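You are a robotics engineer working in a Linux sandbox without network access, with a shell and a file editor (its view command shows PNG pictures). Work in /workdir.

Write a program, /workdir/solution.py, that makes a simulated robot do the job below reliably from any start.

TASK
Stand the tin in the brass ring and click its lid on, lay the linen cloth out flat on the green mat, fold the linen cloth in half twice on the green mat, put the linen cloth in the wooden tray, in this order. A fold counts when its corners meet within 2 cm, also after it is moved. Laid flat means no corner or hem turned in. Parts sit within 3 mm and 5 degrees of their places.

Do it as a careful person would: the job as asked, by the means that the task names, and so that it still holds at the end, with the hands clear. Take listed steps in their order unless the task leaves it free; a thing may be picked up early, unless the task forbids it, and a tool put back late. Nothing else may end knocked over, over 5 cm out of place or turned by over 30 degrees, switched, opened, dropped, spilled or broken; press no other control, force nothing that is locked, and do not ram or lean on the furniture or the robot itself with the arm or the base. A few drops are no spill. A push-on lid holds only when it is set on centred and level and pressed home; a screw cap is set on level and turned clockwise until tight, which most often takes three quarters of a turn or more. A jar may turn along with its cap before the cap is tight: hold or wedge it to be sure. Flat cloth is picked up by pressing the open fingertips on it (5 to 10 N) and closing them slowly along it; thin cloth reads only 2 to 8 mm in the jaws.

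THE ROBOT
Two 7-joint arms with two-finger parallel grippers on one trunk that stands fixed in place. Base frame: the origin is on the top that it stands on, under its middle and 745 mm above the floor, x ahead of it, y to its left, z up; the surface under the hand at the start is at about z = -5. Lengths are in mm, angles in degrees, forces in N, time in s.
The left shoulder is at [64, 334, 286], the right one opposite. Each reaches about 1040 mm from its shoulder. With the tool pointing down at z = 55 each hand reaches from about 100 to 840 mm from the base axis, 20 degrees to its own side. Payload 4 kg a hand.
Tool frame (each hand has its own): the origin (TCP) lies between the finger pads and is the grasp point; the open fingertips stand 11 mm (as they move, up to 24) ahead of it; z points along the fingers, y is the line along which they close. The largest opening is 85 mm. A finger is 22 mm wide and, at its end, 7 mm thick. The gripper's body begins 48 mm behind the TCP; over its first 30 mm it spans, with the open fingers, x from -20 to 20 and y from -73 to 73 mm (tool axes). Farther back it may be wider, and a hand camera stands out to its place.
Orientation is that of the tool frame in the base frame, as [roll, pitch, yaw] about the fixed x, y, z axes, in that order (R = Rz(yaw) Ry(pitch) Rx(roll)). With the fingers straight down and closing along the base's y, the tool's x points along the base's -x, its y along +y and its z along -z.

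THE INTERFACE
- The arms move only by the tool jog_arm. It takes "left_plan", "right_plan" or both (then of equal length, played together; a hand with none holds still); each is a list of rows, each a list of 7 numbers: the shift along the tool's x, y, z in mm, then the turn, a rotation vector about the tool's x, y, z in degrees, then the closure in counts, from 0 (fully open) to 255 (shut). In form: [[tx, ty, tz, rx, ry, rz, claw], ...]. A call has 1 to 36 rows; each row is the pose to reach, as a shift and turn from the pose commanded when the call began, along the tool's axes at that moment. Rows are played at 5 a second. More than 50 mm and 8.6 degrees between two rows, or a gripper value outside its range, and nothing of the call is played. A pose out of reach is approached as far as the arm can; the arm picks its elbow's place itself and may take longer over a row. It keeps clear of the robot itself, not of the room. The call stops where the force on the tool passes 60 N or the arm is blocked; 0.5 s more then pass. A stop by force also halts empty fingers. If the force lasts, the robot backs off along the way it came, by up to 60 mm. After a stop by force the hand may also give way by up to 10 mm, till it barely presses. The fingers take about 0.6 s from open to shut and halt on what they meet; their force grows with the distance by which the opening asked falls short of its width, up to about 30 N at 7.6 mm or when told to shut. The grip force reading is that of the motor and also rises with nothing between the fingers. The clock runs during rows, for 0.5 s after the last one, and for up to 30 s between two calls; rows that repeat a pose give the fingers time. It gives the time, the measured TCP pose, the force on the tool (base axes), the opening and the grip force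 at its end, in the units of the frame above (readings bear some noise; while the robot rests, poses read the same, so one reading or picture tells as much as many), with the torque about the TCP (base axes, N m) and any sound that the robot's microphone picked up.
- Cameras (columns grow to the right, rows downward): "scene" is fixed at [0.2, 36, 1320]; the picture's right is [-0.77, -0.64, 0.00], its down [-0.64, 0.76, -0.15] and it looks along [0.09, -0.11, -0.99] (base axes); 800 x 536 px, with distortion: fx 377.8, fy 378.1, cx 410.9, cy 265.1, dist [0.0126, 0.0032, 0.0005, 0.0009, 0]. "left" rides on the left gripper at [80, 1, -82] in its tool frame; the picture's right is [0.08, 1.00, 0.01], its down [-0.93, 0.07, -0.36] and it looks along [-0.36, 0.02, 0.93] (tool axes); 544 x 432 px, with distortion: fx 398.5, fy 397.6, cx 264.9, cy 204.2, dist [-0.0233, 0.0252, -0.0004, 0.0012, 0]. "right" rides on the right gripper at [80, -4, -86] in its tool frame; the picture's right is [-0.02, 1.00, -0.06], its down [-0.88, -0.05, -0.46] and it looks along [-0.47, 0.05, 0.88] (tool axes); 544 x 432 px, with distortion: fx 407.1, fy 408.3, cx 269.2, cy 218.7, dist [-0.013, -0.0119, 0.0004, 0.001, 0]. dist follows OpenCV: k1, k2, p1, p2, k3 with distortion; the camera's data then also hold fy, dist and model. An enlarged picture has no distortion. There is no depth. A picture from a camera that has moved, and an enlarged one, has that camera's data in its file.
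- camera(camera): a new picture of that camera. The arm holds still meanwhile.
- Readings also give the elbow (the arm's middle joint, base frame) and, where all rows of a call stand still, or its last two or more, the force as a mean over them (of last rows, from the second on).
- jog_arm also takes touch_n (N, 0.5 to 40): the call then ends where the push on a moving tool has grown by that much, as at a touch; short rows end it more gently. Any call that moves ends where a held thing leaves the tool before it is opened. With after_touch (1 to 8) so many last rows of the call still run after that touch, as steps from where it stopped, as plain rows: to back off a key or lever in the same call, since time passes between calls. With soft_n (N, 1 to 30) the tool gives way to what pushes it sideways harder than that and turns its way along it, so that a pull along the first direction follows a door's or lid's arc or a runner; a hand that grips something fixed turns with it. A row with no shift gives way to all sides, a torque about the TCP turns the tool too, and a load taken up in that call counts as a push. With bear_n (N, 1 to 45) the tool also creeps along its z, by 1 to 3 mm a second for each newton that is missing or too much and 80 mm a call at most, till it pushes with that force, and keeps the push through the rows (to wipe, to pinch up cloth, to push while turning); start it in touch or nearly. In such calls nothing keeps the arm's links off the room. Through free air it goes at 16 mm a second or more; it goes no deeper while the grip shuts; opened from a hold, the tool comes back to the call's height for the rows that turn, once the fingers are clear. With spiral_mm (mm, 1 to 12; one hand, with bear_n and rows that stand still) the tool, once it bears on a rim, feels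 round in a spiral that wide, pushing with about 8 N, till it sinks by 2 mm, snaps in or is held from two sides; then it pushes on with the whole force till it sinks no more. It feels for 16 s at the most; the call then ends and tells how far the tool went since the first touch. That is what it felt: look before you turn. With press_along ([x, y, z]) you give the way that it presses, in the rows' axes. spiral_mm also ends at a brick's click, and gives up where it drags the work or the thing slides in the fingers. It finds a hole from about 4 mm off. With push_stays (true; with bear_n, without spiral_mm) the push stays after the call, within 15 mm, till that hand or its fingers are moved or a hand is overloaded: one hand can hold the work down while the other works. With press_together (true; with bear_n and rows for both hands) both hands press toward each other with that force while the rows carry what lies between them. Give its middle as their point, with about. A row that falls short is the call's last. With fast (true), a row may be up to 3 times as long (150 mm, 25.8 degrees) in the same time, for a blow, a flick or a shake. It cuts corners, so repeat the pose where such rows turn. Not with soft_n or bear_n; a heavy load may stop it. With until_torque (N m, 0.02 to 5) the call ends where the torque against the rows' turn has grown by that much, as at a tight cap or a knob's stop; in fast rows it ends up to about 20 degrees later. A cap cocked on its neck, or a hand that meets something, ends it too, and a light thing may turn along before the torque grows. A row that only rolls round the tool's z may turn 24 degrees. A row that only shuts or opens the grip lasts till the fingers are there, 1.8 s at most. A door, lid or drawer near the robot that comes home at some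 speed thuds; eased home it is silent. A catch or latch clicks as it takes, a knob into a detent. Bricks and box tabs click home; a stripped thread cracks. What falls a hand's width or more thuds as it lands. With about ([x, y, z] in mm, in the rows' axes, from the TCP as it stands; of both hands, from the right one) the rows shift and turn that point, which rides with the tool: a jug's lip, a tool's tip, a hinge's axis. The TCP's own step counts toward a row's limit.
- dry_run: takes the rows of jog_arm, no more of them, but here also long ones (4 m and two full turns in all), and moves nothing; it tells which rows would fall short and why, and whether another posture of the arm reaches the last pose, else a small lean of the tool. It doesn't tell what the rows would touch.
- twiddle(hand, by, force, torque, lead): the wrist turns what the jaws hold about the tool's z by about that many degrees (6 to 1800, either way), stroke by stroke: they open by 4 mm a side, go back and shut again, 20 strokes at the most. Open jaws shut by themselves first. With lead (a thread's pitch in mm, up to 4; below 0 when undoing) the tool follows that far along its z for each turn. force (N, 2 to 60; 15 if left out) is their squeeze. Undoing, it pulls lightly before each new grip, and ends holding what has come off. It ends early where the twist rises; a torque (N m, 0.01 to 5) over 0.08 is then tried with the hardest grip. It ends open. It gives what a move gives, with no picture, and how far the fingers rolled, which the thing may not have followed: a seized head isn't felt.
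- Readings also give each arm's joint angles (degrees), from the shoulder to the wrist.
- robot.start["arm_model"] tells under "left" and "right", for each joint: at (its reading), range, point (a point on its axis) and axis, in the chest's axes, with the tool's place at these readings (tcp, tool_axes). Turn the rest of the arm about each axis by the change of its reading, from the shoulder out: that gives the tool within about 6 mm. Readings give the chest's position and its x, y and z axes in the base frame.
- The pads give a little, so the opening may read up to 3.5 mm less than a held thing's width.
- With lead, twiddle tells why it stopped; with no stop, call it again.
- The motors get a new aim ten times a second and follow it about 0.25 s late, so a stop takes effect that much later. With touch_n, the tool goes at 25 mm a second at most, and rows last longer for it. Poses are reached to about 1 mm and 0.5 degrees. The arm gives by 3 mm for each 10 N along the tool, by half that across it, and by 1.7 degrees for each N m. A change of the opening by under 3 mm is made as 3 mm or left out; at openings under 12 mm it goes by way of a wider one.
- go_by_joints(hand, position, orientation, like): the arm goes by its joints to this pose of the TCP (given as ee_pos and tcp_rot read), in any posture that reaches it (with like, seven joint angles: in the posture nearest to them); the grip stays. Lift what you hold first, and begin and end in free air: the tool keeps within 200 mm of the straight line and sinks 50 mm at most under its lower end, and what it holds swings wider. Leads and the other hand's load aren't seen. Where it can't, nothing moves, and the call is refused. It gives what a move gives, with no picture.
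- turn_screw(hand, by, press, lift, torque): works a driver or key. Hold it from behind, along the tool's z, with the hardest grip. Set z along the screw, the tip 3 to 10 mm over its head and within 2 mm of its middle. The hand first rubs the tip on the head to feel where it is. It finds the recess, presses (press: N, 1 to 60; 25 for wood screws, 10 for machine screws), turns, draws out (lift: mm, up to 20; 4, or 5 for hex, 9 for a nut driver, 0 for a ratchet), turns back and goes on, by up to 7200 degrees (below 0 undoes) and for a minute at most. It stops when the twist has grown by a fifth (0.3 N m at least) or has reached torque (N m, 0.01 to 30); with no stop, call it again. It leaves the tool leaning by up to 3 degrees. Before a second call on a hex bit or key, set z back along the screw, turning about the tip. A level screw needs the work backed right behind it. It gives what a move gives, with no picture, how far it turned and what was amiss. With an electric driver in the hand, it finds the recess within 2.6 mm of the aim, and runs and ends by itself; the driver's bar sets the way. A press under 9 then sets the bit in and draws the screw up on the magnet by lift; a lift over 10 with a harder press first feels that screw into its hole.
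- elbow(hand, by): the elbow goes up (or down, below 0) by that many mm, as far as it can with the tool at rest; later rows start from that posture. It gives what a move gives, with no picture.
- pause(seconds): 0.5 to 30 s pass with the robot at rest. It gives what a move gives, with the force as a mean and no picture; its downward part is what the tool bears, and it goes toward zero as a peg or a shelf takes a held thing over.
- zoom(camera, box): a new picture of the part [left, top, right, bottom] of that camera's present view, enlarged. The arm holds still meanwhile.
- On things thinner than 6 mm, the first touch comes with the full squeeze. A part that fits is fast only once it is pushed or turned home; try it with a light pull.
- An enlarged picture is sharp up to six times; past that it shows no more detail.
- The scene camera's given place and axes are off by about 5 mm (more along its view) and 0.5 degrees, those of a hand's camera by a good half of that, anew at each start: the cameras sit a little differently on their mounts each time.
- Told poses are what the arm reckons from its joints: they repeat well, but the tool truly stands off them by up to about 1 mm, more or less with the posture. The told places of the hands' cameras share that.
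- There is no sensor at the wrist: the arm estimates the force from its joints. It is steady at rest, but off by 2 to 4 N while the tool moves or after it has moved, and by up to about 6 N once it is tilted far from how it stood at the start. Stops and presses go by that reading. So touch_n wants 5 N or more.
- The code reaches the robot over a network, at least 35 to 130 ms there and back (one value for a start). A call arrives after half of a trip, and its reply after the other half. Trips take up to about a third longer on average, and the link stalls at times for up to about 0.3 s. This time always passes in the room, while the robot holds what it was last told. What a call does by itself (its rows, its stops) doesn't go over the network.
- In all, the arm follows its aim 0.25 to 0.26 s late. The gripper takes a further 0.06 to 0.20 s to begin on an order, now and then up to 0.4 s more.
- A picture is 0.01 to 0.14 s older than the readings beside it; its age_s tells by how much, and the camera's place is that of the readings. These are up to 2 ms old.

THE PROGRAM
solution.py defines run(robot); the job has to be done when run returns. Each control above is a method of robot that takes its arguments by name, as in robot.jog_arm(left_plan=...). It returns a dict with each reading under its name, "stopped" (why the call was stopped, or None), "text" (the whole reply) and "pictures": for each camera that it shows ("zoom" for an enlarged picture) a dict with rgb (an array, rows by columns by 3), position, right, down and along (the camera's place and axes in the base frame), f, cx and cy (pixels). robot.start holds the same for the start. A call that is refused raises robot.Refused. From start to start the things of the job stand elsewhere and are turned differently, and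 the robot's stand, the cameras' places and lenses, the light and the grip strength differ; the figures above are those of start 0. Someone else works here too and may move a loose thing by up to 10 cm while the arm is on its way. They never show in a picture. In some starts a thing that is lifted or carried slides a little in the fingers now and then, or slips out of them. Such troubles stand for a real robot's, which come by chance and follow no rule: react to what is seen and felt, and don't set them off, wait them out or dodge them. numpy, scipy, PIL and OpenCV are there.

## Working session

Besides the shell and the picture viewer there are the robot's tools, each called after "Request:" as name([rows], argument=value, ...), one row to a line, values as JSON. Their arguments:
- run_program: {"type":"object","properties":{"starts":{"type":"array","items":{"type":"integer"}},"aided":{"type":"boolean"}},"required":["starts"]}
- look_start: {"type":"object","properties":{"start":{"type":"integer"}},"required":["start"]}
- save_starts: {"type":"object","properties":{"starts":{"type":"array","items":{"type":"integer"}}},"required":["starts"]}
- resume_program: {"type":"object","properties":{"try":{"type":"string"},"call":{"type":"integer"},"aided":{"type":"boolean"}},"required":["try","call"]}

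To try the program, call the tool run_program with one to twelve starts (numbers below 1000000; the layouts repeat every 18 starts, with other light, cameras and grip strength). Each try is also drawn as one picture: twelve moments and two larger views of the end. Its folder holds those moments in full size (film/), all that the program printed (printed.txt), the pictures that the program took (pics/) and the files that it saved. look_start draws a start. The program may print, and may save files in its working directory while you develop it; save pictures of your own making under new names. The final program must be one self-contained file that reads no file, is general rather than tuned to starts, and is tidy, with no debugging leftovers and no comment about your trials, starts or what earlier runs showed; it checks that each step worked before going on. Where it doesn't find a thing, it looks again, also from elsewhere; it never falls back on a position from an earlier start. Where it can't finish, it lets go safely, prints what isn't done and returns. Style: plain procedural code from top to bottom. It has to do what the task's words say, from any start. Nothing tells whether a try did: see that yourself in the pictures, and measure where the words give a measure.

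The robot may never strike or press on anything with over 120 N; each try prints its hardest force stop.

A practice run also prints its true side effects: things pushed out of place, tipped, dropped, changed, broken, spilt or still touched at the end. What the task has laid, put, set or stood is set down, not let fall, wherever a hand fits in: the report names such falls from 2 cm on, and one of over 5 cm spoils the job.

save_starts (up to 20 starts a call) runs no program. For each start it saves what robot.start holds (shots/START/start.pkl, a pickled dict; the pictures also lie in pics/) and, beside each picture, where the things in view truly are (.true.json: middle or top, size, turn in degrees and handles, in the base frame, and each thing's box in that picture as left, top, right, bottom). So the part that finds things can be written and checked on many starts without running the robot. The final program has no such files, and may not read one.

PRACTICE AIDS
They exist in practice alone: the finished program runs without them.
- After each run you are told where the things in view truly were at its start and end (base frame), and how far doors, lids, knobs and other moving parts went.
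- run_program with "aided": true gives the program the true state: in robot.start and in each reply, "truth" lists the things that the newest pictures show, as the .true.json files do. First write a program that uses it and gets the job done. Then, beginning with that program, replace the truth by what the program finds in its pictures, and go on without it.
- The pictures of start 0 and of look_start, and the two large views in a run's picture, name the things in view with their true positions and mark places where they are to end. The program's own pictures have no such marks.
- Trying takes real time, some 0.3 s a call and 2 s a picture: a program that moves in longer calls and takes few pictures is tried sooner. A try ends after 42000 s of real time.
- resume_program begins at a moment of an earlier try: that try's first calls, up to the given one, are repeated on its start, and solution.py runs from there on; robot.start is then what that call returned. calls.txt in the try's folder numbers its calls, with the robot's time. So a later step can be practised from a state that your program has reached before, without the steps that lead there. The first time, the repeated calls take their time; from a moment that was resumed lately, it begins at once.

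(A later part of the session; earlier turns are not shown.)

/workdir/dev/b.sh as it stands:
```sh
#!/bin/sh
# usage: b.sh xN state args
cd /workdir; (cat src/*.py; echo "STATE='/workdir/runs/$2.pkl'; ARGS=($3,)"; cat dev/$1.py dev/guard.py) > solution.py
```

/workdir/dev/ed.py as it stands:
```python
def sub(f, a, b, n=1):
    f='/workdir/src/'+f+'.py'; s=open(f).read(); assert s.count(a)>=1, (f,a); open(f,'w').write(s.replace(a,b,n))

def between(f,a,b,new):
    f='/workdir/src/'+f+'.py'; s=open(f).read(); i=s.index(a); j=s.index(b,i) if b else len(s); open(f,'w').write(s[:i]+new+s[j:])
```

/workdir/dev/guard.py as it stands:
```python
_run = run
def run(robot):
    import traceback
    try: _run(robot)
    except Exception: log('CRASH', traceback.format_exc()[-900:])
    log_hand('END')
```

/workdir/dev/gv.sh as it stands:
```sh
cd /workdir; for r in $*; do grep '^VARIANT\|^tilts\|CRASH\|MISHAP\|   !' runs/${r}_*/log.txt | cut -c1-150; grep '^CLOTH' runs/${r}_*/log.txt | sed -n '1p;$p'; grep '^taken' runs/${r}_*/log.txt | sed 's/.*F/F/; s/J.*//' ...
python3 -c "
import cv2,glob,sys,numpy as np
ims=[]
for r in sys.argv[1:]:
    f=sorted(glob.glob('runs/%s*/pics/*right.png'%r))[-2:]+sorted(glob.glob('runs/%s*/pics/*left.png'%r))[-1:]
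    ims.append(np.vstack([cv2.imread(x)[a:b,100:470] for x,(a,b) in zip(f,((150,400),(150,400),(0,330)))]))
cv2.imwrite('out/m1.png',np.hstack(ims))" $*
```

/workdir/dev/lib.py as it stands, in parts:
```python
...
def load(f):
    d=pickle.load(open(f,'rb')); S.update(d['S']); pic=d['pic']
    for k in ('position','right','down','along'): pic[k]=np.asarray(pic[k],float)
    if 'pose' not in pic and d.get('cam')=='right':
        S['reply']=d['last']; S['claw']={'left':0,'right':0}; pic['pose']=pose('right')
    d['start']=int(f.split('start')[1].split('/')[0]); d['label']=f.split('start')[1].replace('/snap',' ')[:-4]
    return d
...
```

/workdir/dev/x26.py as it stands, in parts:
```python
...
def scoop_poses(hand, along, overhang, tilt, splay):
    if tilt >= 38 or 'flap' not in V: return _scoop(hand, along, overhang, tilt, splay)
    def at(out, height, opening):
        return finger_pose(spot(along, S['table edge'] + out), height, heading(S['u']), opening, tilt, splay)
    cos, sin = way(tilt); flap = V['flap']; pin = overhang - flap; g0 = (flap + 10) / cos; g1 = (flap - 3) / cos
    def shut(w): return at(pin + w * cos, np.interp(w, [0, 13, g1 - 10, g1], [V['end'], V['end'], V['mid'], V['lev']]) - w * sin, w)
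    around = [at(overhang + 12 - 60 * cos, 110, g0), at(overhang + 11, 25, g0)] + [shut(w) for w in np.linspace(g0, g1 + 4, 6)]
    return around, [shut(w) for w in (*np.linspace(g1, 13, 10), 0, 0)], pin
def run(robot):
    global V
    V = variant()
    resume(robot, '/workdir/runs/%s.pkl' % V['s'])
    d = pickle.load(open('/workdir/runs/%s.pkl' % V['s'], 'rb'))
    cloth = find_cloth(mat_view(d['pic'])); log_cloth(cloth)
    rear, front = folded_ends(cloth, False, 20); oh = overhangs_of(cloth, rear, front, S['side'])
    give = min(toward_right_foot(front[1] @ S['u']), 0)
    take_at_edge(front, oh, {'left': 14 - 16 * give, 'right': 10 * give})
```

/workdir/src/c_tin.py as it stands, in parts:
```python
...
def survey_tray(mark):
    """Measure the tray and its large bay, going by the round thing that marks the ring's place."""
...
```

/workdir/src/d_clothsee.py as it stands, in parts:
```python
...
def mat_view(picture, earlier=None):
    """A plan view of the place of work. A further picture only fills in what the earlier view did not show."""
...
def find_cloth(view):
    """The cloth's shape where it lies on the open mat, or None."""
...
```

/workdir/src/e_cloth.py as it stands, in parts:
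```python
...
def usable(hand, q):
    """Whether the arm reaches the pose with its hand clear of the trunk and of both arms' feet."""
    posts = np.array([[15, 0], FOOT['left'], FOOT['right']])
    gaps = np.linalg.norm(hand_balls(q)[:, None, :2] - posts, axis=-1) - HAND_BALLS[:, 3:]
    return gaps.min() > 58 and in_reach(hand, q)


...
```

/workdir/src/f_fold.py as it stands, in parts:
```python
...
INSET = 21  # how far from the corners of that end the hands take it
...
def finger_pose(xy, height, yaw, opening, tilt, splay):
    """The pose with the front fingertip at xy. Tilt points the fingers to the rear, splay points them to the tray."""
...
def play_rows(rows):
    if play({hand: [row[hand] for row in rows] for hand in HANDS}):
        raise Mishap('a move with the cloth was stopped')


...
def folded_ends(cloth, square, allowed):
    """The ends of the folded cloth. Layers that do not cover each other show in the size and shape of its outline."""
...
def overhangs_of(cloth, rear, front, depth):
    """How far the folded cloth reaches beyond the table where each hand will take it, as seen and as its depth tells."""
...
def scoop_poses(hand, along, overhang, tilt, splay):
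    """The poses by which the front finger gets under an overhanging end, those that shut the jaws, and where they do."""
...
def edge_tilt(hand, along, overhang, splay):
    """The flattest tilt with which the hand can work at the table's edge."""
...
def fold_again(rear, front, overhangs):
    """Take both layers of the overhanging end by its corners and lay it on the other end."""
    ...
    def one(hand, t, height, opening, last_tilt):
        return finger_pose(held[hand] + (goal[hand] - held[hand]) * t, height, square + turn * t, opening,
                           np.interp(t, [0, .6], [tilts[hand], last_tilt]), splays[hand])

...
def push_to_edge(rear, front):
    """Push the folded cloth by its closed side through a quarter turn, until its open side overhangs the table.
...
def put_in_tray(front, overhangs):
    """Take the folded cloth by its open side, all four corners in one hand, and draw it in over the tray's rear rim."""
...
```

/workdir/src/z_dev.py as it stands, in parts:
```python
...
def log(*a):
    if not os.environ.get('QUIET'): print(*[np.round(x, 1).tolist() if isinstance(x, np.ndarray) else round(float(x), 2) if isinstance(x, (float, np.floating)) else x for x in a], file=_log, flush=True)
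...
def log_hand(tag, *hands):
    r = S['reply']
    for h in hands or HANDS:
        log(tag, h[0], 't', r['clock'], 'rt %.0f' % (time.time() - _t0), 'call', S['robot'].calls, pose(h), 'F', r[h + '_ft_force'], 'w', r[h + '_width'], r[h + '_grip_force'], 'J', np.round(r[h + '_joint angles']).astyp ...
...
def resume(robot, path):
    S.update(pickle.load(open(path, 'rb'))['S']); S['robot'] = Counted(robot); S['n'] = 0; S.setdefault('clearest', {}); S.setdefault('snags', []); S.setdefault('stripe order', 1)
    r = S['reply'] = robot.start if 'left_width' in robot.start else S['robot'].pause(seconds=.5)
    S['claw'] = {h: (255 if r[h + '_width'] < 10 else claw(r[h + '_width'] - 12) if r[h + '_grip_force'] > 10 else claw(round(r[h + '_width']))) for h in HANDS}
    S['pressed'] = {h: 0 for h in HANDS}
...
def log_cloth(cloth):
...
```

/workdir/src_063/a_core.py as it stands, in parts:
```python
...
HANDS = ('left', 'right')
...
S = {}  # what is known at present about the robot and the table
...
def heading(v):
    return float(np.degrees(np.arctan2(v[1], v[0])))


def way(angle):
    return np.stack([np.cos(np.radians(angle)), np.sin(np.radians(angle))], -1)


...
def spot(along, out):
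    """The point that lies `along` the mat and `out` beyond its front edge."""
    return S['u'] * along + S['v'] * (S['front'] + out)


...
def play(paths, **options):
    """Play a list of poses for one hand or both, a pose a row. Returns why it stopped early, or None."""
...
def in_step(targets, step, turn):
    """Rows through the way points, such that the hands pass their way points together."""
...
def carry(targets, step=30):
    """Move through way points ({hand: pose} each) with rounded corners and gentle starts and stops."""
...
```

```bash
cd /workdir/dev && sh gv.sh 064 066 067
```

```text
VARIANT {'s': '063_start147/snap52'}
tilts {'left': 60, 'right': 13} {'left': 14.0, 'right': 0}
CLOTH 0.5 top 14 [[105, 31, 0], [104, -296, 1], [102, -301, 0], [100, 36, 0]]
CLOTH 0.47 top 17 [[102, 40, 17], [84, -282, 1], [82, -287, 0], [99, 42, 17]]
F [-1.0, 0.9, 5.4] w 1.9 39.6  F [1.1, 3.1, 3.5] w 4.9 9.7  
VARIANT {'s': '063_start147/snap52', 'flap': 38, 'lev': 3, 'mid': 3, 'end': 3}
tilts {'left': 60, 'right': 12} {'left': 14, 'right': 0}
CLOTH 0.5 top 14 [[105, 31, 0], [104, -296, 1], [102, -301, 0], [100, 36, 0]]
CLOTH 0.49 top 19 [[100, 30, 12], [103, -293, 1], [102, -299, 0], [94, 34, 13]]
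F [-0.7, 0.5, 6.5] w 2.3 40.1  F [-0.3, -0.2, -0.7] w 8.4 30.0  
VARIANT {'s': '063_start147/snap52', 'flap': 38, 'lev': 3, 'mid': 11, 'end': 8}
tilts {'left': 60, 'right': 12} {'left': 14, 'right': 0}
CLOTH 0.5 top 14 [[105, 31, 0], [104, -296, 1], [102, -301, 0], [100, 36, 0]]
CLOTH 0.49 top 20 [[102, 29, 11], [104, -295, 1], [103, -300, 0], [97, 33, 12]]
F [-0.6, 0.0, 7.3] w 2.3 40.0  F [-0.4, -0.3, 0.3] w 12.5 38.4  
```

View /workdir/out/m1.png

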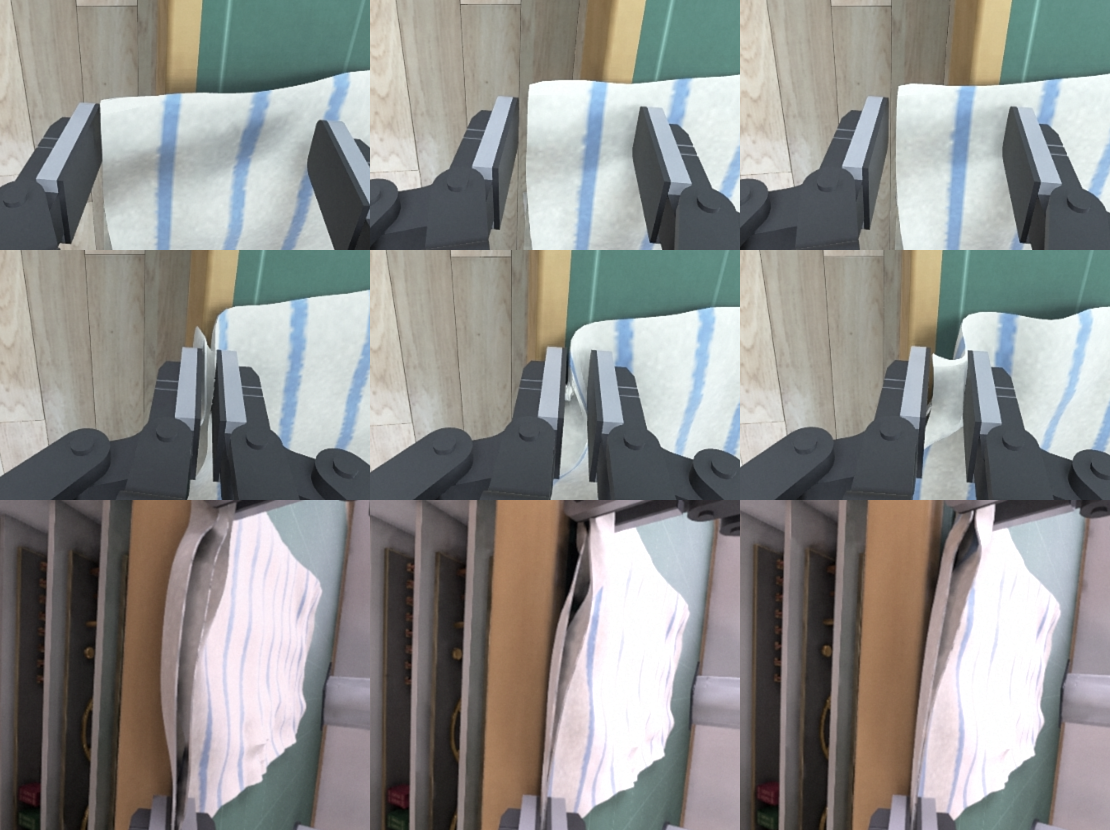

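```bash
cd /workdir/dev && cat > e20.py <<'E'
from ed import sub, between
sub('f_fold', """    def at(t, height, opening=0):
        return {hand: one(hand, t, height, opening, last[hand]) for hand in HANDS}

    carry([at(.03, 30), at(.2, .55 * half), at(.42, .8 * half), at(.6, .8 * half), at(.92, 45)], 16)
""", """    def at(t, height, opening=0):
        return {hand: one(hand, t, min(height, half - 5 - flaps[hand]), opening, last[hand]) for hand in HANDS}

    carry([at(.03, 30), at(.2, .55 * half), at(.42, half), at(.6, half), at(.92, 45)], 16)
""")
E
python3 e20.py
python3 - <<'E'
s=open('x26.py').read()
s=s.replace("    return around, [shut(w) for w in (*np.linspace(g1, 13, 10), 0, 0)], pin\n","""    if 'pump' in V:
        P = V['pump']; rows = [at(pin + w * cos, h - w * sin, w) for w, h in ((g1, 3), (g1 - 3, 3 + P * .3), (g1 - 6, 3 + P * .6), (g1 - 10, 3 + P * .85), (g1 - 15, 3 + P), (17, 3 + P), (17, 3 + P * .6), (17, 3 + P * .3), (17, V['end']), (13, V['end']), (0, V['end']), (0, V['end']))]
        return around, rows, pin
    return around, [shut(w) for w in (*np.linspace(g1, 13, 6), 20, 20, 16, 13, 0, 0)], pin
""")
s=s[:s.index("    give = min")]+"    fold_again(rear, front, oh)\n"
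open('x26.py','w').write(s)
E
cat > gv.sh <<'E'
cd /workdir; for r in $*; do grep '^VARIANT\|^tilts\|CRASH\|Mishap:\|   !\|^NOTE' runs/${r}_*/log.txt | cut -c1-150; grep '^CLOTH' runs/${r}_*/log.txt | sed -n '1p;5p;$p'; grep '^taken' runs/${r}_*/log.txt | sed 's/.*F/F/; s/J.*//' | tr '\n' ' '; echo; done
python3 -c "
import cv2,glob,sys,numpy as np
ims=[]
for r in sys.argv[1:]:
    f=sorted(glob.glob('runs/%s*/pics/*right.png'%r)); f=[f[2],f[-1]]
    ims.append(np.vstack([cv2.imread(x)[a:b,120:440] for x,(a,b) in zip(f,((180,400),(20,320)))]))
cv2.imwrite('out/m1.png',np.hstack(ims))" $*
E
A="s='063_start147/snap52'"; sh b.sh x26 x "68, dict($A,flap=36,lev=3,mid=8,end=6), dict($A,flap=36,lev=3,mid=3,end=8,pump=22)"
```

```text
(no output)
```

Request:
resume_program(try="067_start147", call=385, aided=true)

```text
start 147: the program ran to its end; ended at 993 s after 25 calls; force stops 0; side effects: none; picture: runs/068_start147/film.png
truly, at the start (base frame, mm): wooden tray middle [683.0, -161.0, 8.0], turned 149.0 degrees; wax tin middle [672.0, -189.0, 17.0], turned 149.0 degrees; tin lid middle [604.0, -136.0, 8.0], turned 149.0 degrees; linen cloth middle [493.0, -361.0, 17.0], its own corners [[508.0, -340.0, -4.0], [500.0, -236.0, 10.0], [395.0, -400.0, -4.0], [558.0, -458.0, -4.0]], 27% lying open; green mat top [123.0, -26.0, -4.0], turned 145.0 degrees; wooden tray top [650.0, -141.0, 2.0], turned 149.0 degrees; letter i block middle [726.0, -385.0, 7.0], turned 137.0 degrees; wooden reglet middle [724.0, -490.0, 5.0], turned 164.0 degrees
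truly, at the end (base frame, mm): wooden tray middle [683.0, -161.0, 8.0], turned 149.0 degrees; wax tin middle [764.0, -234.0, 17.0], turned 150.0 degrees; tin lid middle [764.0, -234.0, 29.0], turned 147.0 degrees; linen cloth middle [304.0, -11.0, -1.0], its own corners [[196.0, -29.0, 5.0], [197.0, -42.0, -3.0], [196.0, -44.0, -4.0], [198.0, -32.0, 6.0]], 26% lying open; green mat top [123.0, -26.0, -4.0], turned 145.0 degrees; wooden tray top [650.0, -141.0, 2.0], turned 149.0 degrees
```

Request:
resume_program(try="067_start147", call=385, aided=true)

```text
start 147: the program ran to its end; ended at 993 s after 25 calls; force stops 0; side effects: none; picture: runs/069_start147/film.png
truly, at the start (base frame, mm): wooden tray middle [683.0, -161.0, 8.0], turned 149.0 degrees; wax tin middle [672.0, -189.0, 17.0], turned 149.0 degrees; tin lid middle [604.0, -136.0, 8.0], turned 149.0 degrees; linen cloth middle [493.0, -361.0, 17.0], its own corners [[508.0, -340.0, -4.0], [500.0, -236.0, 10.0], [395.0, -400.0, -4.0], [558.0, -458.0, -4.0]], 27% lying open; green mat top [123.0, -26.0, -4.0], turned 145.0 degrees; wooden tray top [650.0, -141.0, 2.0], turned 149.0 degrees; letter i block middle [726.0, -385.0, 7.0], turned 137.0 degrees; wooden reglet middle [724.0, -490.0, 5.0], turned 164.0 degrees
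truly, at the end (base frame, mm): wooden tray middle [683.0, -161.0, 8.0], turned 149.0 degrees; wax tin middle [764.0, -234.0, 17.0], turned 150.0 degrees; tin lid middle [764.0, -234.0, 29.0], turned 147.0 degrees; linen cloth middle [309.0, -15.0, 0.0], its own corners [[197.0, -29.0, 1.0], [201.0, -29.0, -3.0], [201.0, -32.0, -4.0], [198.0, -31.0, 2.0]], 25% lying open; green mat top [123.0, -26.0, -4.0], turned 145.0 degrees; wooden tray top [650.0, -141.0, 2.0], turned 149.0 degrees
```

```bash
cd /workdir/dev && sh gv.sh 068 069
```

```text
VARIANT {'s': '063_start147/snap52', 'flap': 36, 'lev': 3, 'mid': 8, 'end': 6}
NOTE excess [-2.0, -0.0] wavy 3 blunt 4 gap 7
tilts {'left': 60, 'right': 12} {'left': 14, 'right': 0}
NOTE shift 4.0 -3.5 -6.0
NOTE excess [2.0, 3.0, 1.0, 6.0] wavy 6 blunt 7 gap 17
CRASH Traceback (most recent call last):
<run_path>.Mishap: the folded cloth's corners do not meet
CLOTH 0.5 top 14 [[105, 31, 0], [104, -296, 1], [102, -301, 0], [100, 36, 0]]
CLOTH 0.48 top 17 [[102, 28, 9], [104, -296, 1], [102, -301, 0], [97, 32, 11]]
CLOTH 0.26 top 18 [[111, -299, 9], [103, -309, 1], [103, -311, 0], [108, -300, 10]]
F [-1.3, 0.1, 6.0] w 2.3 39.9  F [-1.5, -1.1, 2.0] w 1.9 39.9  
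VARIANT {'s': '063_start147/snap52', 'flap': 36, 'lev': 3, 'mid': 3, 'end': 8, 'pump': 22}
NOTE excess [-2.0, -0.0] wavy 3 blunt 4 gap 7
tilts {'left': 60, 'right': 12} {'left': 14, 'right': 0}
NOTE shift -4.5 3.5 -8.0
NOTE excess [2.0, 1.0, -3.0, 6.0] wavy 2 blunt 3 gap 7
CLOTH 0.5 top 14 [[105, 31, 0], [104, -296, 1], [102, -301, 0], [100, 36, 0]]
CLOTH 0.49 top 23 [[99, 32, 14], [104, -292, 1], [104, -297, 0], [94, 35, 16]]
CLOTH 0.25 top 20 [[110, -298, 5], [107, -296, 1], [105, -299, 0], [108, -300, 6]]
F [-1.0, -0.5, 8.3] w 1.9 40.1  F [-1.1, -0.2, 2.0] w 1.5 39.6  
```

View /workdir/out/m1.png

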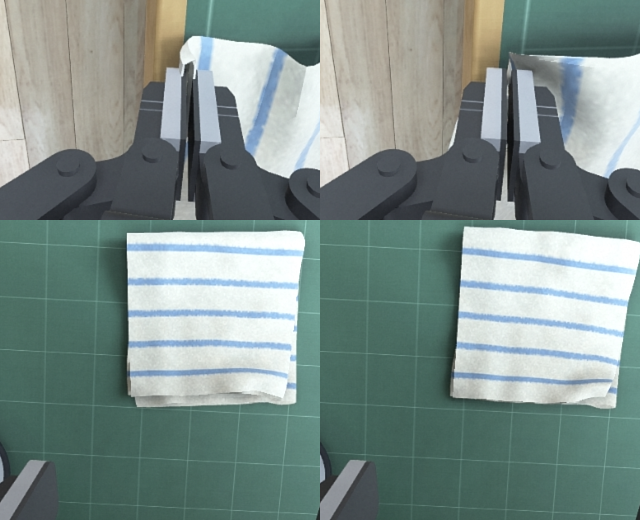

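```bash
cd /workdir/dev && for r in 068 069; do grep '^CLOTH' ../runs/${r}_*/log.txt | sed -n '5,$p' | uniq; echo; done; cat t16.py; python3 t16.py 063,055
```

```text
CLOTH 0.48 top 17 [[102, 28, 9], [104, -296, 1], [102, -301, 0], [97, 32, 11]]
CLOTH 0.26 top 62 [[107, -250, 55], [103, -299, 1], [101, -304, 0], [102, -249, 62]]
CLOTH 0.26 top 30 [[113, -276, 23], [102, -306, 8], [104, -310, 0], [108, -275, 30]]
CLOTH 0.26 top 30 [[113, -276, 23], [102, -306, 8], [104, -310, 0], [108, -276, 30]]
CLOTH 0.26 top 18 [[111, -299, 9], [103, -309, 1], [103, -311, 0], [108, -300, 10]]

CLOTH 0.49 top 23 [[99, 32, 14], [104, -292, 1], [104, -297, 0], [94, 35, 16]]
CLOTH 0.26 top 67 [[102, -248, 61], [106, -289, 1], [105, -294, 0], [97, -248, 67]]
CLOTH 0.25 top 37 [[110, -268, 31], [106, -296, 4], [105, -299, 0], [106, -267, 37]]
CLOTH 0.25 top 20 [[110, -298, 5], [107, -296, 1], [105, -299, 0], [108, -300, 6]]

import os; os.environ['QUIET']='1'
from lib import *
for r in sum([sorted(glob.glob(f'/workdir/runs/{p}_*')) for p in sys.argv[1].split(',')],[]):
    sn=sorted(glob.glob(r+'/snap*.pkl'),key=lambda f:int(f.split('snap')[1][:-4])); load(sn[-1])
    on=False; s=''; f=lambda d:'%3d,%3d'%(round(d[0]),round(d[1])); tag=None
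    for l in open(r+'/log.txt'):
        if l.startswith('FOLD1'):
            order=[np.argmax(P[:,:2]@d) for d in ([-1,1],[-1,-1],[1,-1],[1,1])]; tag='f1'; s=r.split('start')[1].rjust(4)
        elif l.startswith(('under l','taken l','over l')) and s:
            q=np.array(eval(l[l.index('['):l.index(']')+1])); tip=np.array(uv(tip_place(q))); tag=l.split()[0]
        elif l.startswith('NOTE shift') and s: tag='look'; s+=' sh%5.1f'%float(l.split()[2])
        elif l.startswith('FOLD2'): tag='end'
        elif l.startswith('CLOTH'):
            P=np.array(eval(l[l.index('[['):]),float)
            if tag and s:
                Q=P[order]; low,top=Q[:2,:2].mean(0),Q[2:,:2].mean(0)
                if tag=='f1': low0,top0=low,top
                elif tag=='under': s+=' | under top %s'%f(top-top0)
                elif tag=='taken': s+=' | taken low %s top-tip %s'%(f(low-low0),f(top-tip))
                elif tag=='look': s+=(' | look low %s'%f(low-low0) if '| look' not in s else '')
                elif tag=='over': s+=' | down low %s top-tip %s z %2d'%(f(low-low0),f(top-tip),Q[2:,2].mean())
                elif tag=='end': print(s+' | end low %s top-tip %s top-low %s'%(f(low-low0),f(top-tip),f(top-low))); s=''
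            tag=None
 144 | under top   0,  0 | taken low -11, 12 top-tip   6, 22 sh-10.0 | look low -10, 12 | down low -12, 11 top-tip   6,  0 z 38 | end low -10,  8 top-tip  12,-34 top-low   4,  6
 144 | under top   0,  0 | taken low  -2,  4 top-tip  16, 14 sh -0.5 | look low  -2,  4 | down low  -5,-14 top-tip  16,  0 z 29 | end low  -4,-14 top-tip  14,-24 top-low  12, 14
 146 | under top  -2, -6 | taken low   0,  0 top-tip  18, 14 sh  1.0 | look low   0,  1 | down low  -7, -4 top-tip  18,  0 z 30 | end low  -5, -6 top-tip  16,-25 top-low   3,  4
 147 | under top  -1, -2 | taken low -16, 11 top-tip  18, 22 sh-10.0 | look low -16, 10 | down low -25,  4 top-tip  19,  0 z 38 | end low -20,  4 top-tip  18,-50 top-low  13,-12
 150 | under top   0, -4 | taken low   0,  0 top-tip  22, 14 sh  0.5 | look low   1,  0 | down low   0, -4 top-tip  22,  0 z 31 | end low   2, -2 top-tip  22,-30 top-low   6,  6
 151 | under top  -2,  0 | taken low   0,  2 top-tip  14, 19 sh -0.5 | look low   0,  2 | down low   0,  1 top-tip  14,  0 z 33 | end low   0,  0 top-tip  14,-32 top-low   1,  3
 153 | under top   0,  0 | taken low  -2,  4 top-tip  18, 16 sh -4.0 | look low  -1,  4 | down low  -2,  0 top-tip  18,  0 z 32 | end low  -2,  0 top-tip  16,-30 top-low   6,  2
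 155 | under top   0,  0 | taken low  -2,  3 top-tip  10, 18 sh -2.0 | look low  -3,  4 | down low  -3,  0 top-tip  10,  0 z 32 | end low  -3,  0 top-tip  12,-30 top-low   0,  1
 158 | under top  -1,  2 | taken low  -1,  1 top-tip  14, 16 sh -3.0 | look low   0,  2 | down low  -2,  0 top-tip  14,  1 z 31 | end low  -2,  0 top-tip  14,-30 top-low   4, -4
 160 | under top  -2, -5 | taken low   0,  0 top-tip  16, 14 sh  3.0 | look low   0,  0 | down low   3,  0 top-tip  16,  0 z 28 | end low   2, -2 top-tip  16,-23 top-low   0,  4
 161 | under top   0, -8 | taken low   0,  3 top-tip  12,  7 sh -0.5 | look low   0,  4 | down low   0,  3 top-tip -54, 63 z  6 | end low   0,  4 top-tip -54, 47 top-low -63, 78
 132 | under top   1, -1 | taken low   0,  0 top-tip  18, 12 sh -2.5 | look low   0,  0 sh  5.5 sh-17.5 | down low  -2,-16 top-tip  18,  0 z 27 | end low   0,-15 top-tip  10,-44 top-low  -8,  8
 132 | under top   0, -2 | taken low   0,  1 top-tip  13, 10 sh -5.0 | look low   0,  0 sh -4.0 sh -3.5 | down low   2,  6 top-tip  14,  0 z 25 | end low   1,  4 top-tip  12,-23 top-low -10,-14
 133 | under top   0, -2 | taken low   1,  1 top-tip  20, 14 sh  4.5 | look low   0,  0 sh  5.0 sh  5.5 | down low   3, -2 top-tip  20,  0 z 28 | end low   2,-13 top-tip  16,-30 top-low   4,  9
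 136 | under top  -1,  0 | taken low  -2,  4 top-tip  17, 16 sh -2.5 | look low  -2,  4 sh -3.0 sh -2.5 | down low  -4,  2 top-tip  17,  0 z 33 | end low  -4,  1 top-tip   8,-55 top-low  -8,-22
 138 | under top   0, -9 | taken low -16, 13 top-tip  13, 10 sh-14.5 | look low -16, 12 sh-13.5 sh-12.5 | down low -18, 10 top-tip  12,  4 z 23 | end low -16, 10 top-tip   8,-22 top-low -15, 12
 140 | under top  -2, -1 | taken low  -2,  6 top-tip   9, 12 sh -7.0 | look low  -2,  6 sh -7.5 sh -7.5 | down low  -5, 10 top-tip   9,  0 z 27 | end low  -2, 10 top-tip   7,-20 top-low  -7, -1
 142 | under top  -2,  0 | taken low   0,  2 top-tip  16, 20 sh -1.0 | look low   0,  5 sh -1.0 sh -1.5 | down low   1, -2 top-tip  16,  0 z 33 | end low   2, -2 top-tip  12,-52 top-low -12,-14
 142 | under top  -1, -3 | taken low   0,  0 top-tip  20, 14 sh  3.0 | look low   0,  1 sh  2.5 sh  2.5 | down low  -3,  2 top-tip  20,  0 z 28 | end low  -2,-11 top-tip  14,-40 top-low   0,  0
```

```bash
cd /workdir/dev && cat > e21.py <<'E'
from ed import sub, between
between('f_fold', "def scoop_poses(", "def edge_tilt(", '''def scoop_poses(along, overhang, tilt, splay):
    """The poses by which the front finger gets below an overhanging end, those that shut the jaws, and where they do.

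    A hand that can lie flat enough reaches in under the end. A steeper one pins the cloth with its rear finger and
    turns the end up against it with the front one, easing off once so that the hem cannot jam across the jaws.
    """
    def at(out, height, opening):
        return finger_pose(spot(along, S['table edge'] + out), height, heading(S['u']), opening, tilt, splay)

    cos, sin = way(tilt)
    if tilt < 38:
        flap = np.interp(tilt, [20, 30], [36, 29])
        pin, wide, touching = overhang - flap, (flap + 10) / cos, (flap - 3) / cos
        below, shutting = ([at(pin + w * cos, np.interp(w, [13, touching - 10, touching], [6, 8, 3]) - w * sin, w) for w in part]
                           for part in (np.linspace(wide, touching + 4, 3), (*np.linspace(touching, 13, 6), 20, 20, 16, 13, 0, 0)))
    else:
        wide, pin = 85 if tilt < 45 else 70, np.interp(tilt, [30, 55], [overhang - 26, 4])
        level, last = np.interp(tilt, [30, 55], [4 + 11 * abs(way(splay)[1]), 0]), max(4 - pin, 0) / cos
        below = [at(out, -32, wide) for out in (overhang + 10, 4)] + [at(4, level - last * sin, wide)]
        shutting = [at(pin + min(w, last) * cos, level - min(w, last) * sin, w)
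                    for w in (*np.linspace(wide, 29, 6), 25, 21, 17, 13, 0, 0)]
    return [at(overhang + 12 - 60 * cos, 110, wide), at(overhang + 11, 25, wide)] + below, shutting, pin


''')
sub('f_fold', "scoop_poses(hand, along, overhang, tilt, splay)", "scoop_poses(along, overhang, tilt, splay)")
sub('f_fold', "scoop_poses(hand, places[hand],", "scoop_poses(places[hand],")
sub('f_fold', "    if play(in_step(around, 15, 7)):", "    if play(in_step(around, 10, 7)):")
between('f_fold', "    carry([at(.03, 30), at(.2, .55 * half)", "    log_hand('over')", '''    carry([at(t, height) for t, height in ARC], 16)
''')
sub('f_fold', "FOUR_LAYERS = 2.2", "ARC = (.03, 30), (.2, 92), (.42, 150), (.6, 150), (.8, 98), (.94, 52), (1, 22), (1, 9)\nFOUR_LAYERS = 2.2")
sub('f_fold', """    splays = {'left': 14 - 16 * give, 'right': 10 * give}
""", """    splays = {'left': 14 - 16 * give, 'right': 10 * give}
    while splays['left'] < 42 and edge_tilt('left', front[0] @ S['u'] - INSET, overhangs[0], splays['left']) < 45:
        splays['left'] += 1
""")
E
python3 e21.py
cat > x26.py <<'E'
def variant():
    n = len([d for d in os.listdir('/workdir/runs') if d[:3].isdigit() and int(d[:3]) >= ARGS[0] and os.path.exists('/workdir/runs/%s/film.png' % d)])
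    log('VARIANT', ARGS[1 + n]); return ARGS[1 + n]
def run(robot):
    global V, ARC
    V = variant(); ARC = ARC[:4] + V['arc'] + ARC[-1:] if 'arc' in V else ARC
    resume(robot, '/workdir/runs/%s.pkl' % V['s'])
    d = pickle.load(open('/workdir/runs/%s.pkl' % V['s'], 'rb'))
    cloth = find_cloth(mat_view(d['pic'])); log_cloth(cloth)
    rear, front = folded_ends(cloth, False, 20); oh = overhangs_of(cloth, rear, front, S['side'])
    ends = fold_again(rear, front, oh)
    if V.get('all'):
        front, overhangs = push_to_edge(*ends); survey_tray('lid on the tin'); put_in_tray(front, overhangs)
E
sed -i "s/sed -n '1p;5p;\$p'/sed -n '1p;5p;7p;8p'/" gv.sh
A="s='063_start147/snap52'"; B="s='063_start161/snap36'"; sh b.sh x26 x "70, dict($A), dict($A,arc=((.8,112),(.94,68),(1,30))), dict($B,all=1)"
```

```text
(no output)
```

Request:
resume_program(try="067_start147", call=385, aided=true)

```text
start 147: the program ran to its end; ended at 993 s after 22 calls; force stops 0; side effects: none; picture: runs/070_start147/film.png
truly, at the start (base frame, mm): wooden tray middle [683.0, -161.0, 8.0], turned 149.0 degrees; wax tin middle [672.0, -189.0, 17.0], turned 149.0 degrees; tin lid middle [604.0, -136.0, 8.0], turned 149.0 degrees; linen cloth middle [493.0, -361.0, 17.0], its own corners [[508.0, -340.0, -4.0], [500.0, -236.0, 10.0], [395.0, -400.0, -4.0], [558.0, -458.0, -4.0]], 27% lying open; green mat top [123.0, -26.0, -4.0], turned 145.0 degrees; wooden tray top [650.0, -141.0, 2.0], turned 149.0 degrees; letter i block middle [726.0, -385.0, 7.0], turned 137.0 degrees; wooden reglet middle [724.0, -490.0, 5.0], turned 164.0 degrees
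truly, at the end (base frame, mm): wooden tray middle [683.0, -161.0, 8.0], turned 149.0 degrees; wax tin middle [764.0, -234.0, 17.0], turned 150.0 degrees; tin lid middle [764.0, -234.0, 29.0], turned 147.0 degrees; linen cloth middle [309.0, -12.0, -1.0], its own corners [[205.0, -27.0, 3.0], [199.0, -33.0, -3.0], [198.0, -34.0, -4.0], [206.0, -31.0, 4.0]], 25% lying open; green mat top [123.0, -26.0, -4.0], turned 145.0 degrees; wooden tray top [650.0, -141.0, 2.0], turned 149.0 degrees
```

Request:
resume_program(try="067_start147", call=385, aided=true)

```text
start 147: the program ran to its end; ended at 997 s after 23 calls; force stops 0; side effects: none; picture: runs/071_start147/film.png
truly, at the start (base frame, mm): wooden tray middle [683.0, -161.0, 8.0], turned 149.0 degrees; wax tin middle [672.0, -189.0, 17.0], turned 149.0 degrees; tin lid middle [604.0, -136.0, 8.0], turned 149.0 degrees; linen cloth middle [493.0, -361.0, 17.0], its own corners [[508.0, -340.0, -4.0], [500.0, -236.0, 10.0], [395.0, -400.0, -4.0], [558.0, -458.0, -4.0]], 27% lying open; green mat top [123.0, -26.0, -4.0], turned 145.0 degrees; wooden tray top [650.0, -141.0, 2.0], turned 149.0 degrees; letter i block middle [726.0, -385.0, 7.0], turned 137.0 degrees; wooden reglet middle [724.0, -490.0, 5.0], turned 164.0 degrees
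truly, at the end (base frame, mm): wooden tray middle [683.0, -161.0, 8.0], turned 149.0 degrees; wax tin middle [764.0, -234.0, 17.0], turned 150.0 degrees; tin lid middle [764.0, -234.0, 29.0], turned 147.0 degrees; linen cloth middle [307.0, -10.0, -1.0], its own corners [[204.0, -28.0, 1.0], [199.0, -33.0, -3.0], [199.0, -36.0, -4.0], [207.0, -30.0, 2.0]], 27% lying open; green mat top [123.0, -26.0, -4.0], turned 145.0 degrees; wooden tray top [650.0, -141.0, 2.0], turned 149.0 degrees
```

Request:
resume_program(try="063_start161", call=318, aided=true)

```text
start 161: the program ran to its end; ended at 812 s after 20 calls; force stops 0; side effects: none; picture: runs/072_start161/film.png
truly, at the start (base frame, mm): wooden tray middle [558.0, -339.0, 8.0], turned 97.0 degrees; wax tin middle [530.0, -347.0, 16.0], turned 97.0 degrees; tin lid middle [529.0, -266.0, 8.0], turned 97.0 degrees; linen cloth middle [250.0, -366.0, 13.0], its own corners [[288.0, -373.0, -3.0], [365.0, -292.0, 9.0], [125.0, -330.0, -3.0], [171.0, -448.0, -3.0]], 29% lying open; wooden tray top [553.0, -303.0, 2.0], turned 97.0 degrees; letter i block middle [409.0, -547.0, 8.0], turned 110.0 degrees; metal furniture bar middle [311.0, -607.0, 6.0], turned 95.0 degrees; star block middle [501.0, -634.0, 8.0], turned 142.0 degrees; wooden reglet middle [385.0, -665.0, 6.0], turned 86.0 degrees; letter b block middle [437.0, -705.0, 7.0], turned 108.0 degrees; spring quoin middle [230.0, -630.0, 12.0], turned 75.0 degrees
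truly, at the end (base frame, mm): wooden tray middle [559.0, -339.0, 8.0], turned 97.0 degrees; tin lid middle [553.0, -443.0, 27.0], turned 97.0 degrees; linen cloth middle [413.0, -78.0, -1.0], its own corners [[318.0, -22.0, 2.0], [316.0, -27.0, -3.0], [382.0, -17.0, 1.0], [372.0, -20.0, 13.0]], 26% lying open; green mat top [240.0, 153.0, -4.0], turned 102.0 degrees; wooden tray top [554.0, -303.0, 2.0], turned 97.0 degrees
```

```bash
cd /workdir/dev && sh gv.sh 070 071 072
```

```text
VARIANT {'s': '063_start147/snap52'}
NOTE excess [-2.0, -0.0] wavy 3 blunt 4 gap 7
tilts {'left': 60, 'right': 12} {'left': 14, 'right': 0}
NOTE excess [-1.0, -4.0, 1.0, 7.0] wavy 2 blunt 3 gap 12
CLOTH 0.5 top 14 [[105, 31, 0], [104, -296, 1], [102, -301, 0], [100, 36, 0]]
CLOTH 0.48 top 17 [[102, 27, 10], [104, -296, 1], [102, -301, 0], [97, 32, 12]]
CLOTH 0.26 top 26 [[105, -273, 20], [103, -298, 7], [107, -300, 0], [101, -272, 26]]
CLOTH 0.25 top 17 [[105, -292, 7], [106, -301, 1], [107, -302, 0], [102, -295, 8]]
F [-1.0, 0.5, 5.6] w 2.3 40.1  F [-0.5, -0.7, 0.2] w 1.9 39.6  
VARIANT {'s': '063_start147/snap52', 'arc': ((0.8, 112), (0.94, 68), (1, 30))}
NOTE excess [-2.0, -0.0] wavy 3 blunt 4 gap 7
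tilts {'left': 60, 'right': 12} {'left': 14, 'right': 0}
NOTE excess [-1.0, -3.0, 0.0, 6.0] wavy 2 blunt 3 gap 12
CLOTH 0.5 top 14 [[105, 31, 0], [104, -296, 1], [102, -301, 0], [100, 36, 0]]
CLOTH 0.48 top 28 [[102, 27, 9], [104, -296, 1], [102, -301, 0], [96, 31, 11]]
CLOTH 0.26 top 28 [[105, -273, 21], [106, -299, 8], [105, -302, 0], [100, -273, 28]]
CLOTH 0.27 top 16 [[105, -294, 5], [106, -301, 1], [105, -303, 0], [102, -294, 6]]
F [-1.4, 0.6, 5.6] w 2.3 39.2  F [0.0, 0.1, 2.5] w 4.9 6.2  
VARIANT {'s': '063_start161/snap36', 'all': 1}
NOTE excess [2.0, -1.0] wavy 2 blunt 3 gap 8
tilts {'left': 45, 'right': 14} {'left': np.float64(40.834863341228754), 'right': np.float64(-5.521789588267971)}
NOTE excess [-5.0, 1.0, -5.0, -1.0] wavy 8 blunt 8 gap 67
CRASH Traceback (most recent call last):
<run_path>.Mishap: the folded cloth's corners do not meet
CLOTH 0.49 top 11 [[12, -296, 1], [9, -297, 1], [-5, 28, -23], [0, 33, -19]]
CLOTH 0.48 top 28 [[13, -291, 1], [7, -296, 1], [-14, 31, 23], [-13, 35, 28]]
CLOTH 0.26 top 40 [[14, -296, 10], [9, -301, 1], [0, -258, 33], [0, -257, 40]]
CLOTH 0.26 top 24 [[15, -301, 6], [10, -304, 1], [6, -238, 5], [5, -248, 17]]
F [-1.0, -0.1, 4.5] w 2.0 31.2  F [1.5, 3.5, -1.4] w 4.0 3.7  
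```

View /workdir/out/m1.png

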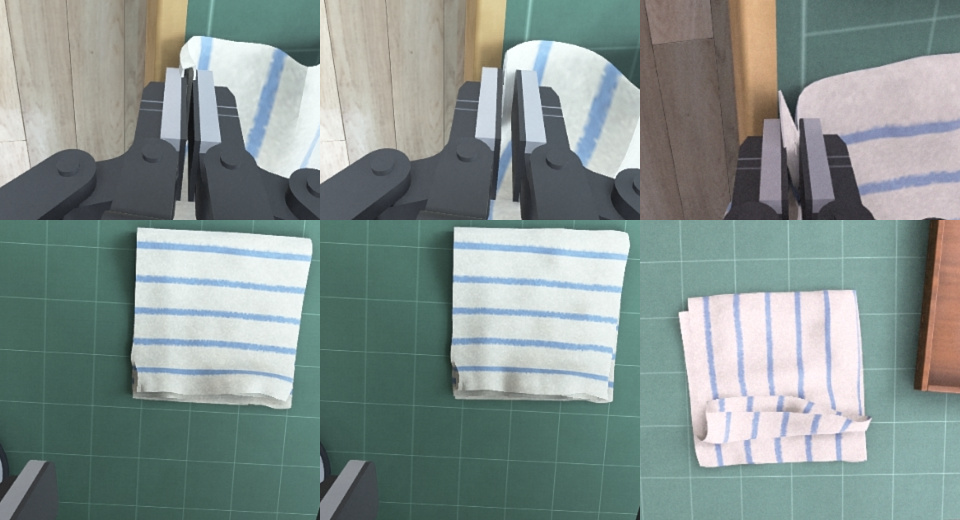

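```bash
cd /workdir; grep -v 'snap' runs/072_*/log.txt | cut -c1-200 | uniq; ls runs/072*/pics/*.png; python3 -c "
import cv2,glob,numpy as np
f=sorted(glob.glob('runs/072*/pics/*.png'))[1:7]
im=[cv2.resize(cv2.imread(x),None,fx=.8,fy=.8,interpolation=cv2.INTER_AREA) for x in f]
cv2.imwrite('out/m1.png',np.vstack([np.hstack(im[0::2]),np.hstack(im[1::2])]))"
```

```text
CLOTH 0.49 top 11 [[12, -296, 1], [9, -297, 1], [-5, 28, -23], [0, 33, -19]]
   seen [294.0, 166.0, 301.0, 163.0] skew -5 -4 wavy 2.2 blunt 2.7 hidden 169 [[5, -4], [18, -298], [-154, -305], [-164, -4]]
NOTE excess [2.0, -1.0] wavy 2 blunt 3 gap 8
overhangs {'left': np.float64(28.1), 'right': np.float64(22.3)} [22.0, 19.0] [32.1, 25.6]
tilts {'left': 45, 'right': 14} {'left': np.float64(40.834863341228754), 'right': np.float64(-5.521789588267971)}
under l t 784.7 rt 1408 call 5 [619.2, 24.7, 38.1, 120.5, -25.8, -51.4, 45.0] F [-1.3, 0.0, 1.5] w 70.3 0.1 J [6, 79, 0, 43, -52, 88, 70]
under r t 784.7 rt 1408 call 5 [666.1, -108.6, 14.9, 101.6, -15.0, 2.5, 141.0] F [0.9, 2.5, -1.2] w 38.3 0.0 J [17, 77, 2, 26, -9, 91, -94]
CLOTH 0.5 top 25 [[12, -296, 1], [9, -297, 1], [-8, 28, 22], [-2, 31, 25]]
taken l t 788.4 rt 1420 call 8 [646.1, 34.9, 19.9, 119.8, -26.4, -51.7, 255.0] F [-1.0, -0.1, 4.5] w 2.0 31.2 J [5, 87, 0, 27, -52, 94, 65]
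taken r t 788.4 rt 1420 call 8 [647.9, -112.1, 24.7, 102.0, -14.7, 2.6, 255.0] F [1.5, 3.5, -1.4] w 4.0 3.7 J [18, 71, 2, 37, -9, 85, -93]
CLOTH 0.48 top 28 [[13, -291, 1], [7, -296, 1], [-14, 31, 23], [-13, 35, 28]]
over l t 796.2 rt 1453 call 11 [360.9, -14.5, 30.0, 103.2, 1.2, -41.8, 255.0] F [1.7, -0.4, 6.6] w 2.0 30.9 J [20, 47, -7, 130, -115, 36, 167]
over r t 796.2 rt 1453 call 11 [394.9, -157.6, 28.6, 100.6, -0.9, 5.2, 255.0] F [0.9, 0.1, 1.9] w 4.0 3.9 J [21, 36, -2, 121, -11, 22, -92]
CLOTH 0.26 top 40 [[14, -296, 10], [9, -301, 1], [0, -258, 33], [0, -257, 40]]
FOLD2 {'left': 8, 'right': 0}
CLOTH 0.26 top 24 [[15, -301, 6], [10, -304, 1], [6, -238, 5], [5, -248, 17]]
   seen [162.0, 165.0, 163.0, 157.0] skew 10 7 wavy 7.6 blunt 8.1 hidden 0 [[29, -138], [20, -303], [-151, -300], [-140, -134]]
NOTE excess [-5.0, 1.0, -5.0, -1.0] wavy 8 blunt 8 gap 67
CRASH Traceback (most recent call last):
  File "solution.py", line 1896, in run
    try: _run(robot)
         ~~~~^^^^^^^
  File "solution.py", line 1890, in run
    ends = fold_again(rear, front, oh)
  File "solution.py", line 1645, in fold_again
    rear, front = folded_ends(cloth, True, NEAT)
                  ~~~~~~~~~~~^^^^^^^^^^^^^^^^^^^
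  File "solution.py", line 1507, in folded_ends
    raise Mishap('the folded cloth\'s corners do not meet')
<run_path>.Mishap: the folded cloth's corners do not meet

END l t 811.7 rt 1473 call 20 [450.0, 400.2, 229.9, 103.4, -0.0, -0.0, 0.0] F [-0.6, -1.2, -0.7] w 85.1 0.2 J [-10, 16, 0, 102, 0, 62, 87]
END r t 811.7 rt 1473 call 20 [369.5, -99.0, 278.4, 192.4, 13.9, 3.7, 0.0] F [1.0, 0.0, -2.7] w 85.1 0.0 J [36, 4, -6, 110, 9, 54, -34]
runs/072_start161/pics/366_right.png
runs/072_start161/pics/372_right.png
runs/072_start161/pics/373_left.png
runs/072_start161/pics/375_right.png
runs/072_start161/pics/376_left.png
runs/072_start161/pics/378_right.png
runs/072_start161/pics/379_left.png
runs/072_start161/pics/387_right.png
```

View /workdir/out/m1.png

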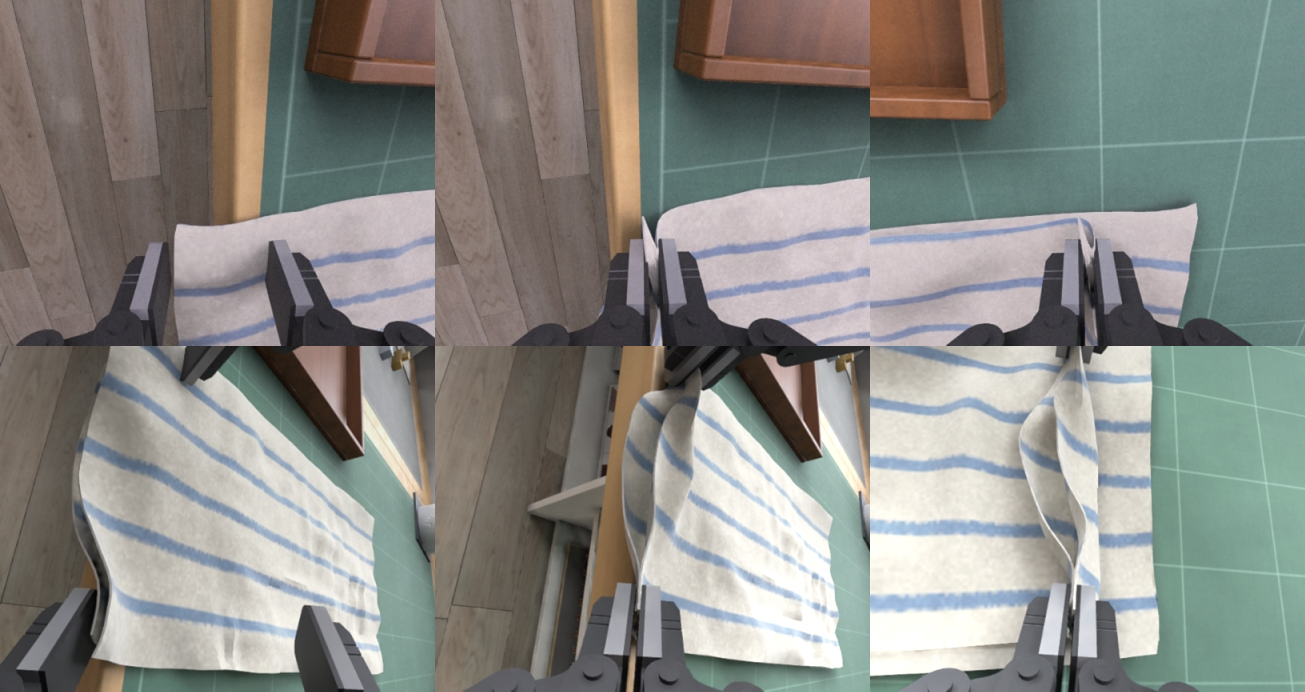

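```bash
cd /workdir && for v in 052 053 055; do sed -n '/^def fold_again/,/^def push/p' src_$v/f_fold.py | grep -A8 "log_hand('over')" | cut -c1-200; echo; done
```

```text
    log_hand('over'); log_peek('right'); log_peek('left')
    check_held()
    play({hand: [at(1, 9, w)[hand] for w in (13, 20, 27, 34, 34)] for hand in HANDS})
    lift_off()
    log('FOLD2', last)
    return folded_ends(look_at_cloth(rear.mean(0) + S['v'] * half / 2, 380), square=True)


def push(path):

    log_hand('over'); log_peek('right'); log_peek('left')
    check_held()
    play({hand: [at(1, 9, w)[hand] for w in (13, 20, 27, 34, 34)] for hand in HANDS})
    lift_off()
    log('FOLD2', last)
    return folded_ends(look_at_cloth(rear.mean(0) + S['v'] * half / 2, 380), square=True)


def push(path):

    log_hand('over'); log_peek('right'); log_peek('left')
    check_held()
    play({hand: [at(1, 9, w)[hand] for w in (13, 20, 27, 34, 34)] for hand in HANDS})
    lift_off()
    log('FOLD2', last)
    return folded_ends(look_at_cloth(rear.mean(0) + S['v'] * half / 2, 380), square=True)


def push(path):
```

```bash
cd /workdir/dev && cat > e22.py <<'E'
from ed import sub, between
sub('f_fold', "forward * (flaps[hand] + 12)", "forward * (flaps[hand] + 8)")
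sub('f_fold', "usable(hand, one(hand, 1, 9, 34, tilt))", "usable(hand, one(hand, 1.04, 9, 34, tilt))")
sub('f_fold', "    play({hand: [at(1, 9, w)[hand] for w in (13, 20, 27, 34, 34)] for hand in HANDS})\n",
 "    play_rows([at(1, 9, w) for w in (13, 20, 27, 34)] + [at(1 + k / 60, 12 + 3 * k, 34) for k in range(6)])  # tips the flaps over\n")
E
python3 e22.py; A="s='063_start147/snap52'"; B="s='063_start161/snap36'"; sh b.sh x26 x "73, dict($B,all=1), dict($A,all=1)"
```

```text
(no output)
```

Request:
resume_program(try="072_start161", call=318, aided=true)

```text
start 161: the program ran to its end; ended at 905 s after 55 calls; force stops 0; side effects: linen is still touched; picture: runs/073_start161/film.png
truly, at the start (base frame, mm): wooden tray middle [558.0, -339.0, 8.0], turned 97.0 degrees; wax tin middle [530.0, -347.0, 16.0], turned 97.0 degrees; tin lid middle [529.0, -266.0, 8.0], turned 97.0 degrees; linen cloth middle [250.0, -366.0, 13.0], its own corners [[288.0, -373.0, -3.0], [365.0, -292.0, 9.0], [125.0, -330.0, -3.0], [171.0, -448.0, -3.0]], 29% lying open; wooden tray top [553.0, -303.0, 2.0], turned 97.0 degrees; letter i block middle [409.0, -547.0, 8.0], turned 110.0 degrees; metal furniture bar middle [311.0, -607.0, 6.0], turned 95.0 degrees; star block middle [501.0, -634.0, 8.0], turned 142.0 degrees; wooden reglet middle [385.0, -665.0, 6.0], turned 86.0 degrees; letter b block middle [437.0, -705.0, 7.0], turned 108.0 degrees; spring quoin middle [230.0, -630.0, 12.0], turned 75.0 degrees
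truly, at the end (base frame, mm): wooden tray middle [559.0, -339.0, 8.0], turned 97.0 degrees; tin lid middle [553.0, -443.0, 27.0], turned 97.0 degrees; linen cloth middle [562.0, 56.0, 0.0], its own corners [[627.0, 136.0, 15.0], [618.0, 141.0, 9.0], [636.0, 112.0, 24.0], [632.0, 140.0, 21.0]], 24% lying open; green mat top [240.0, 153.0, -4.0], turned 102.0 degrees; wooden tray top [554.0, -303.0, 2.0], turned 97.0 degrees
```

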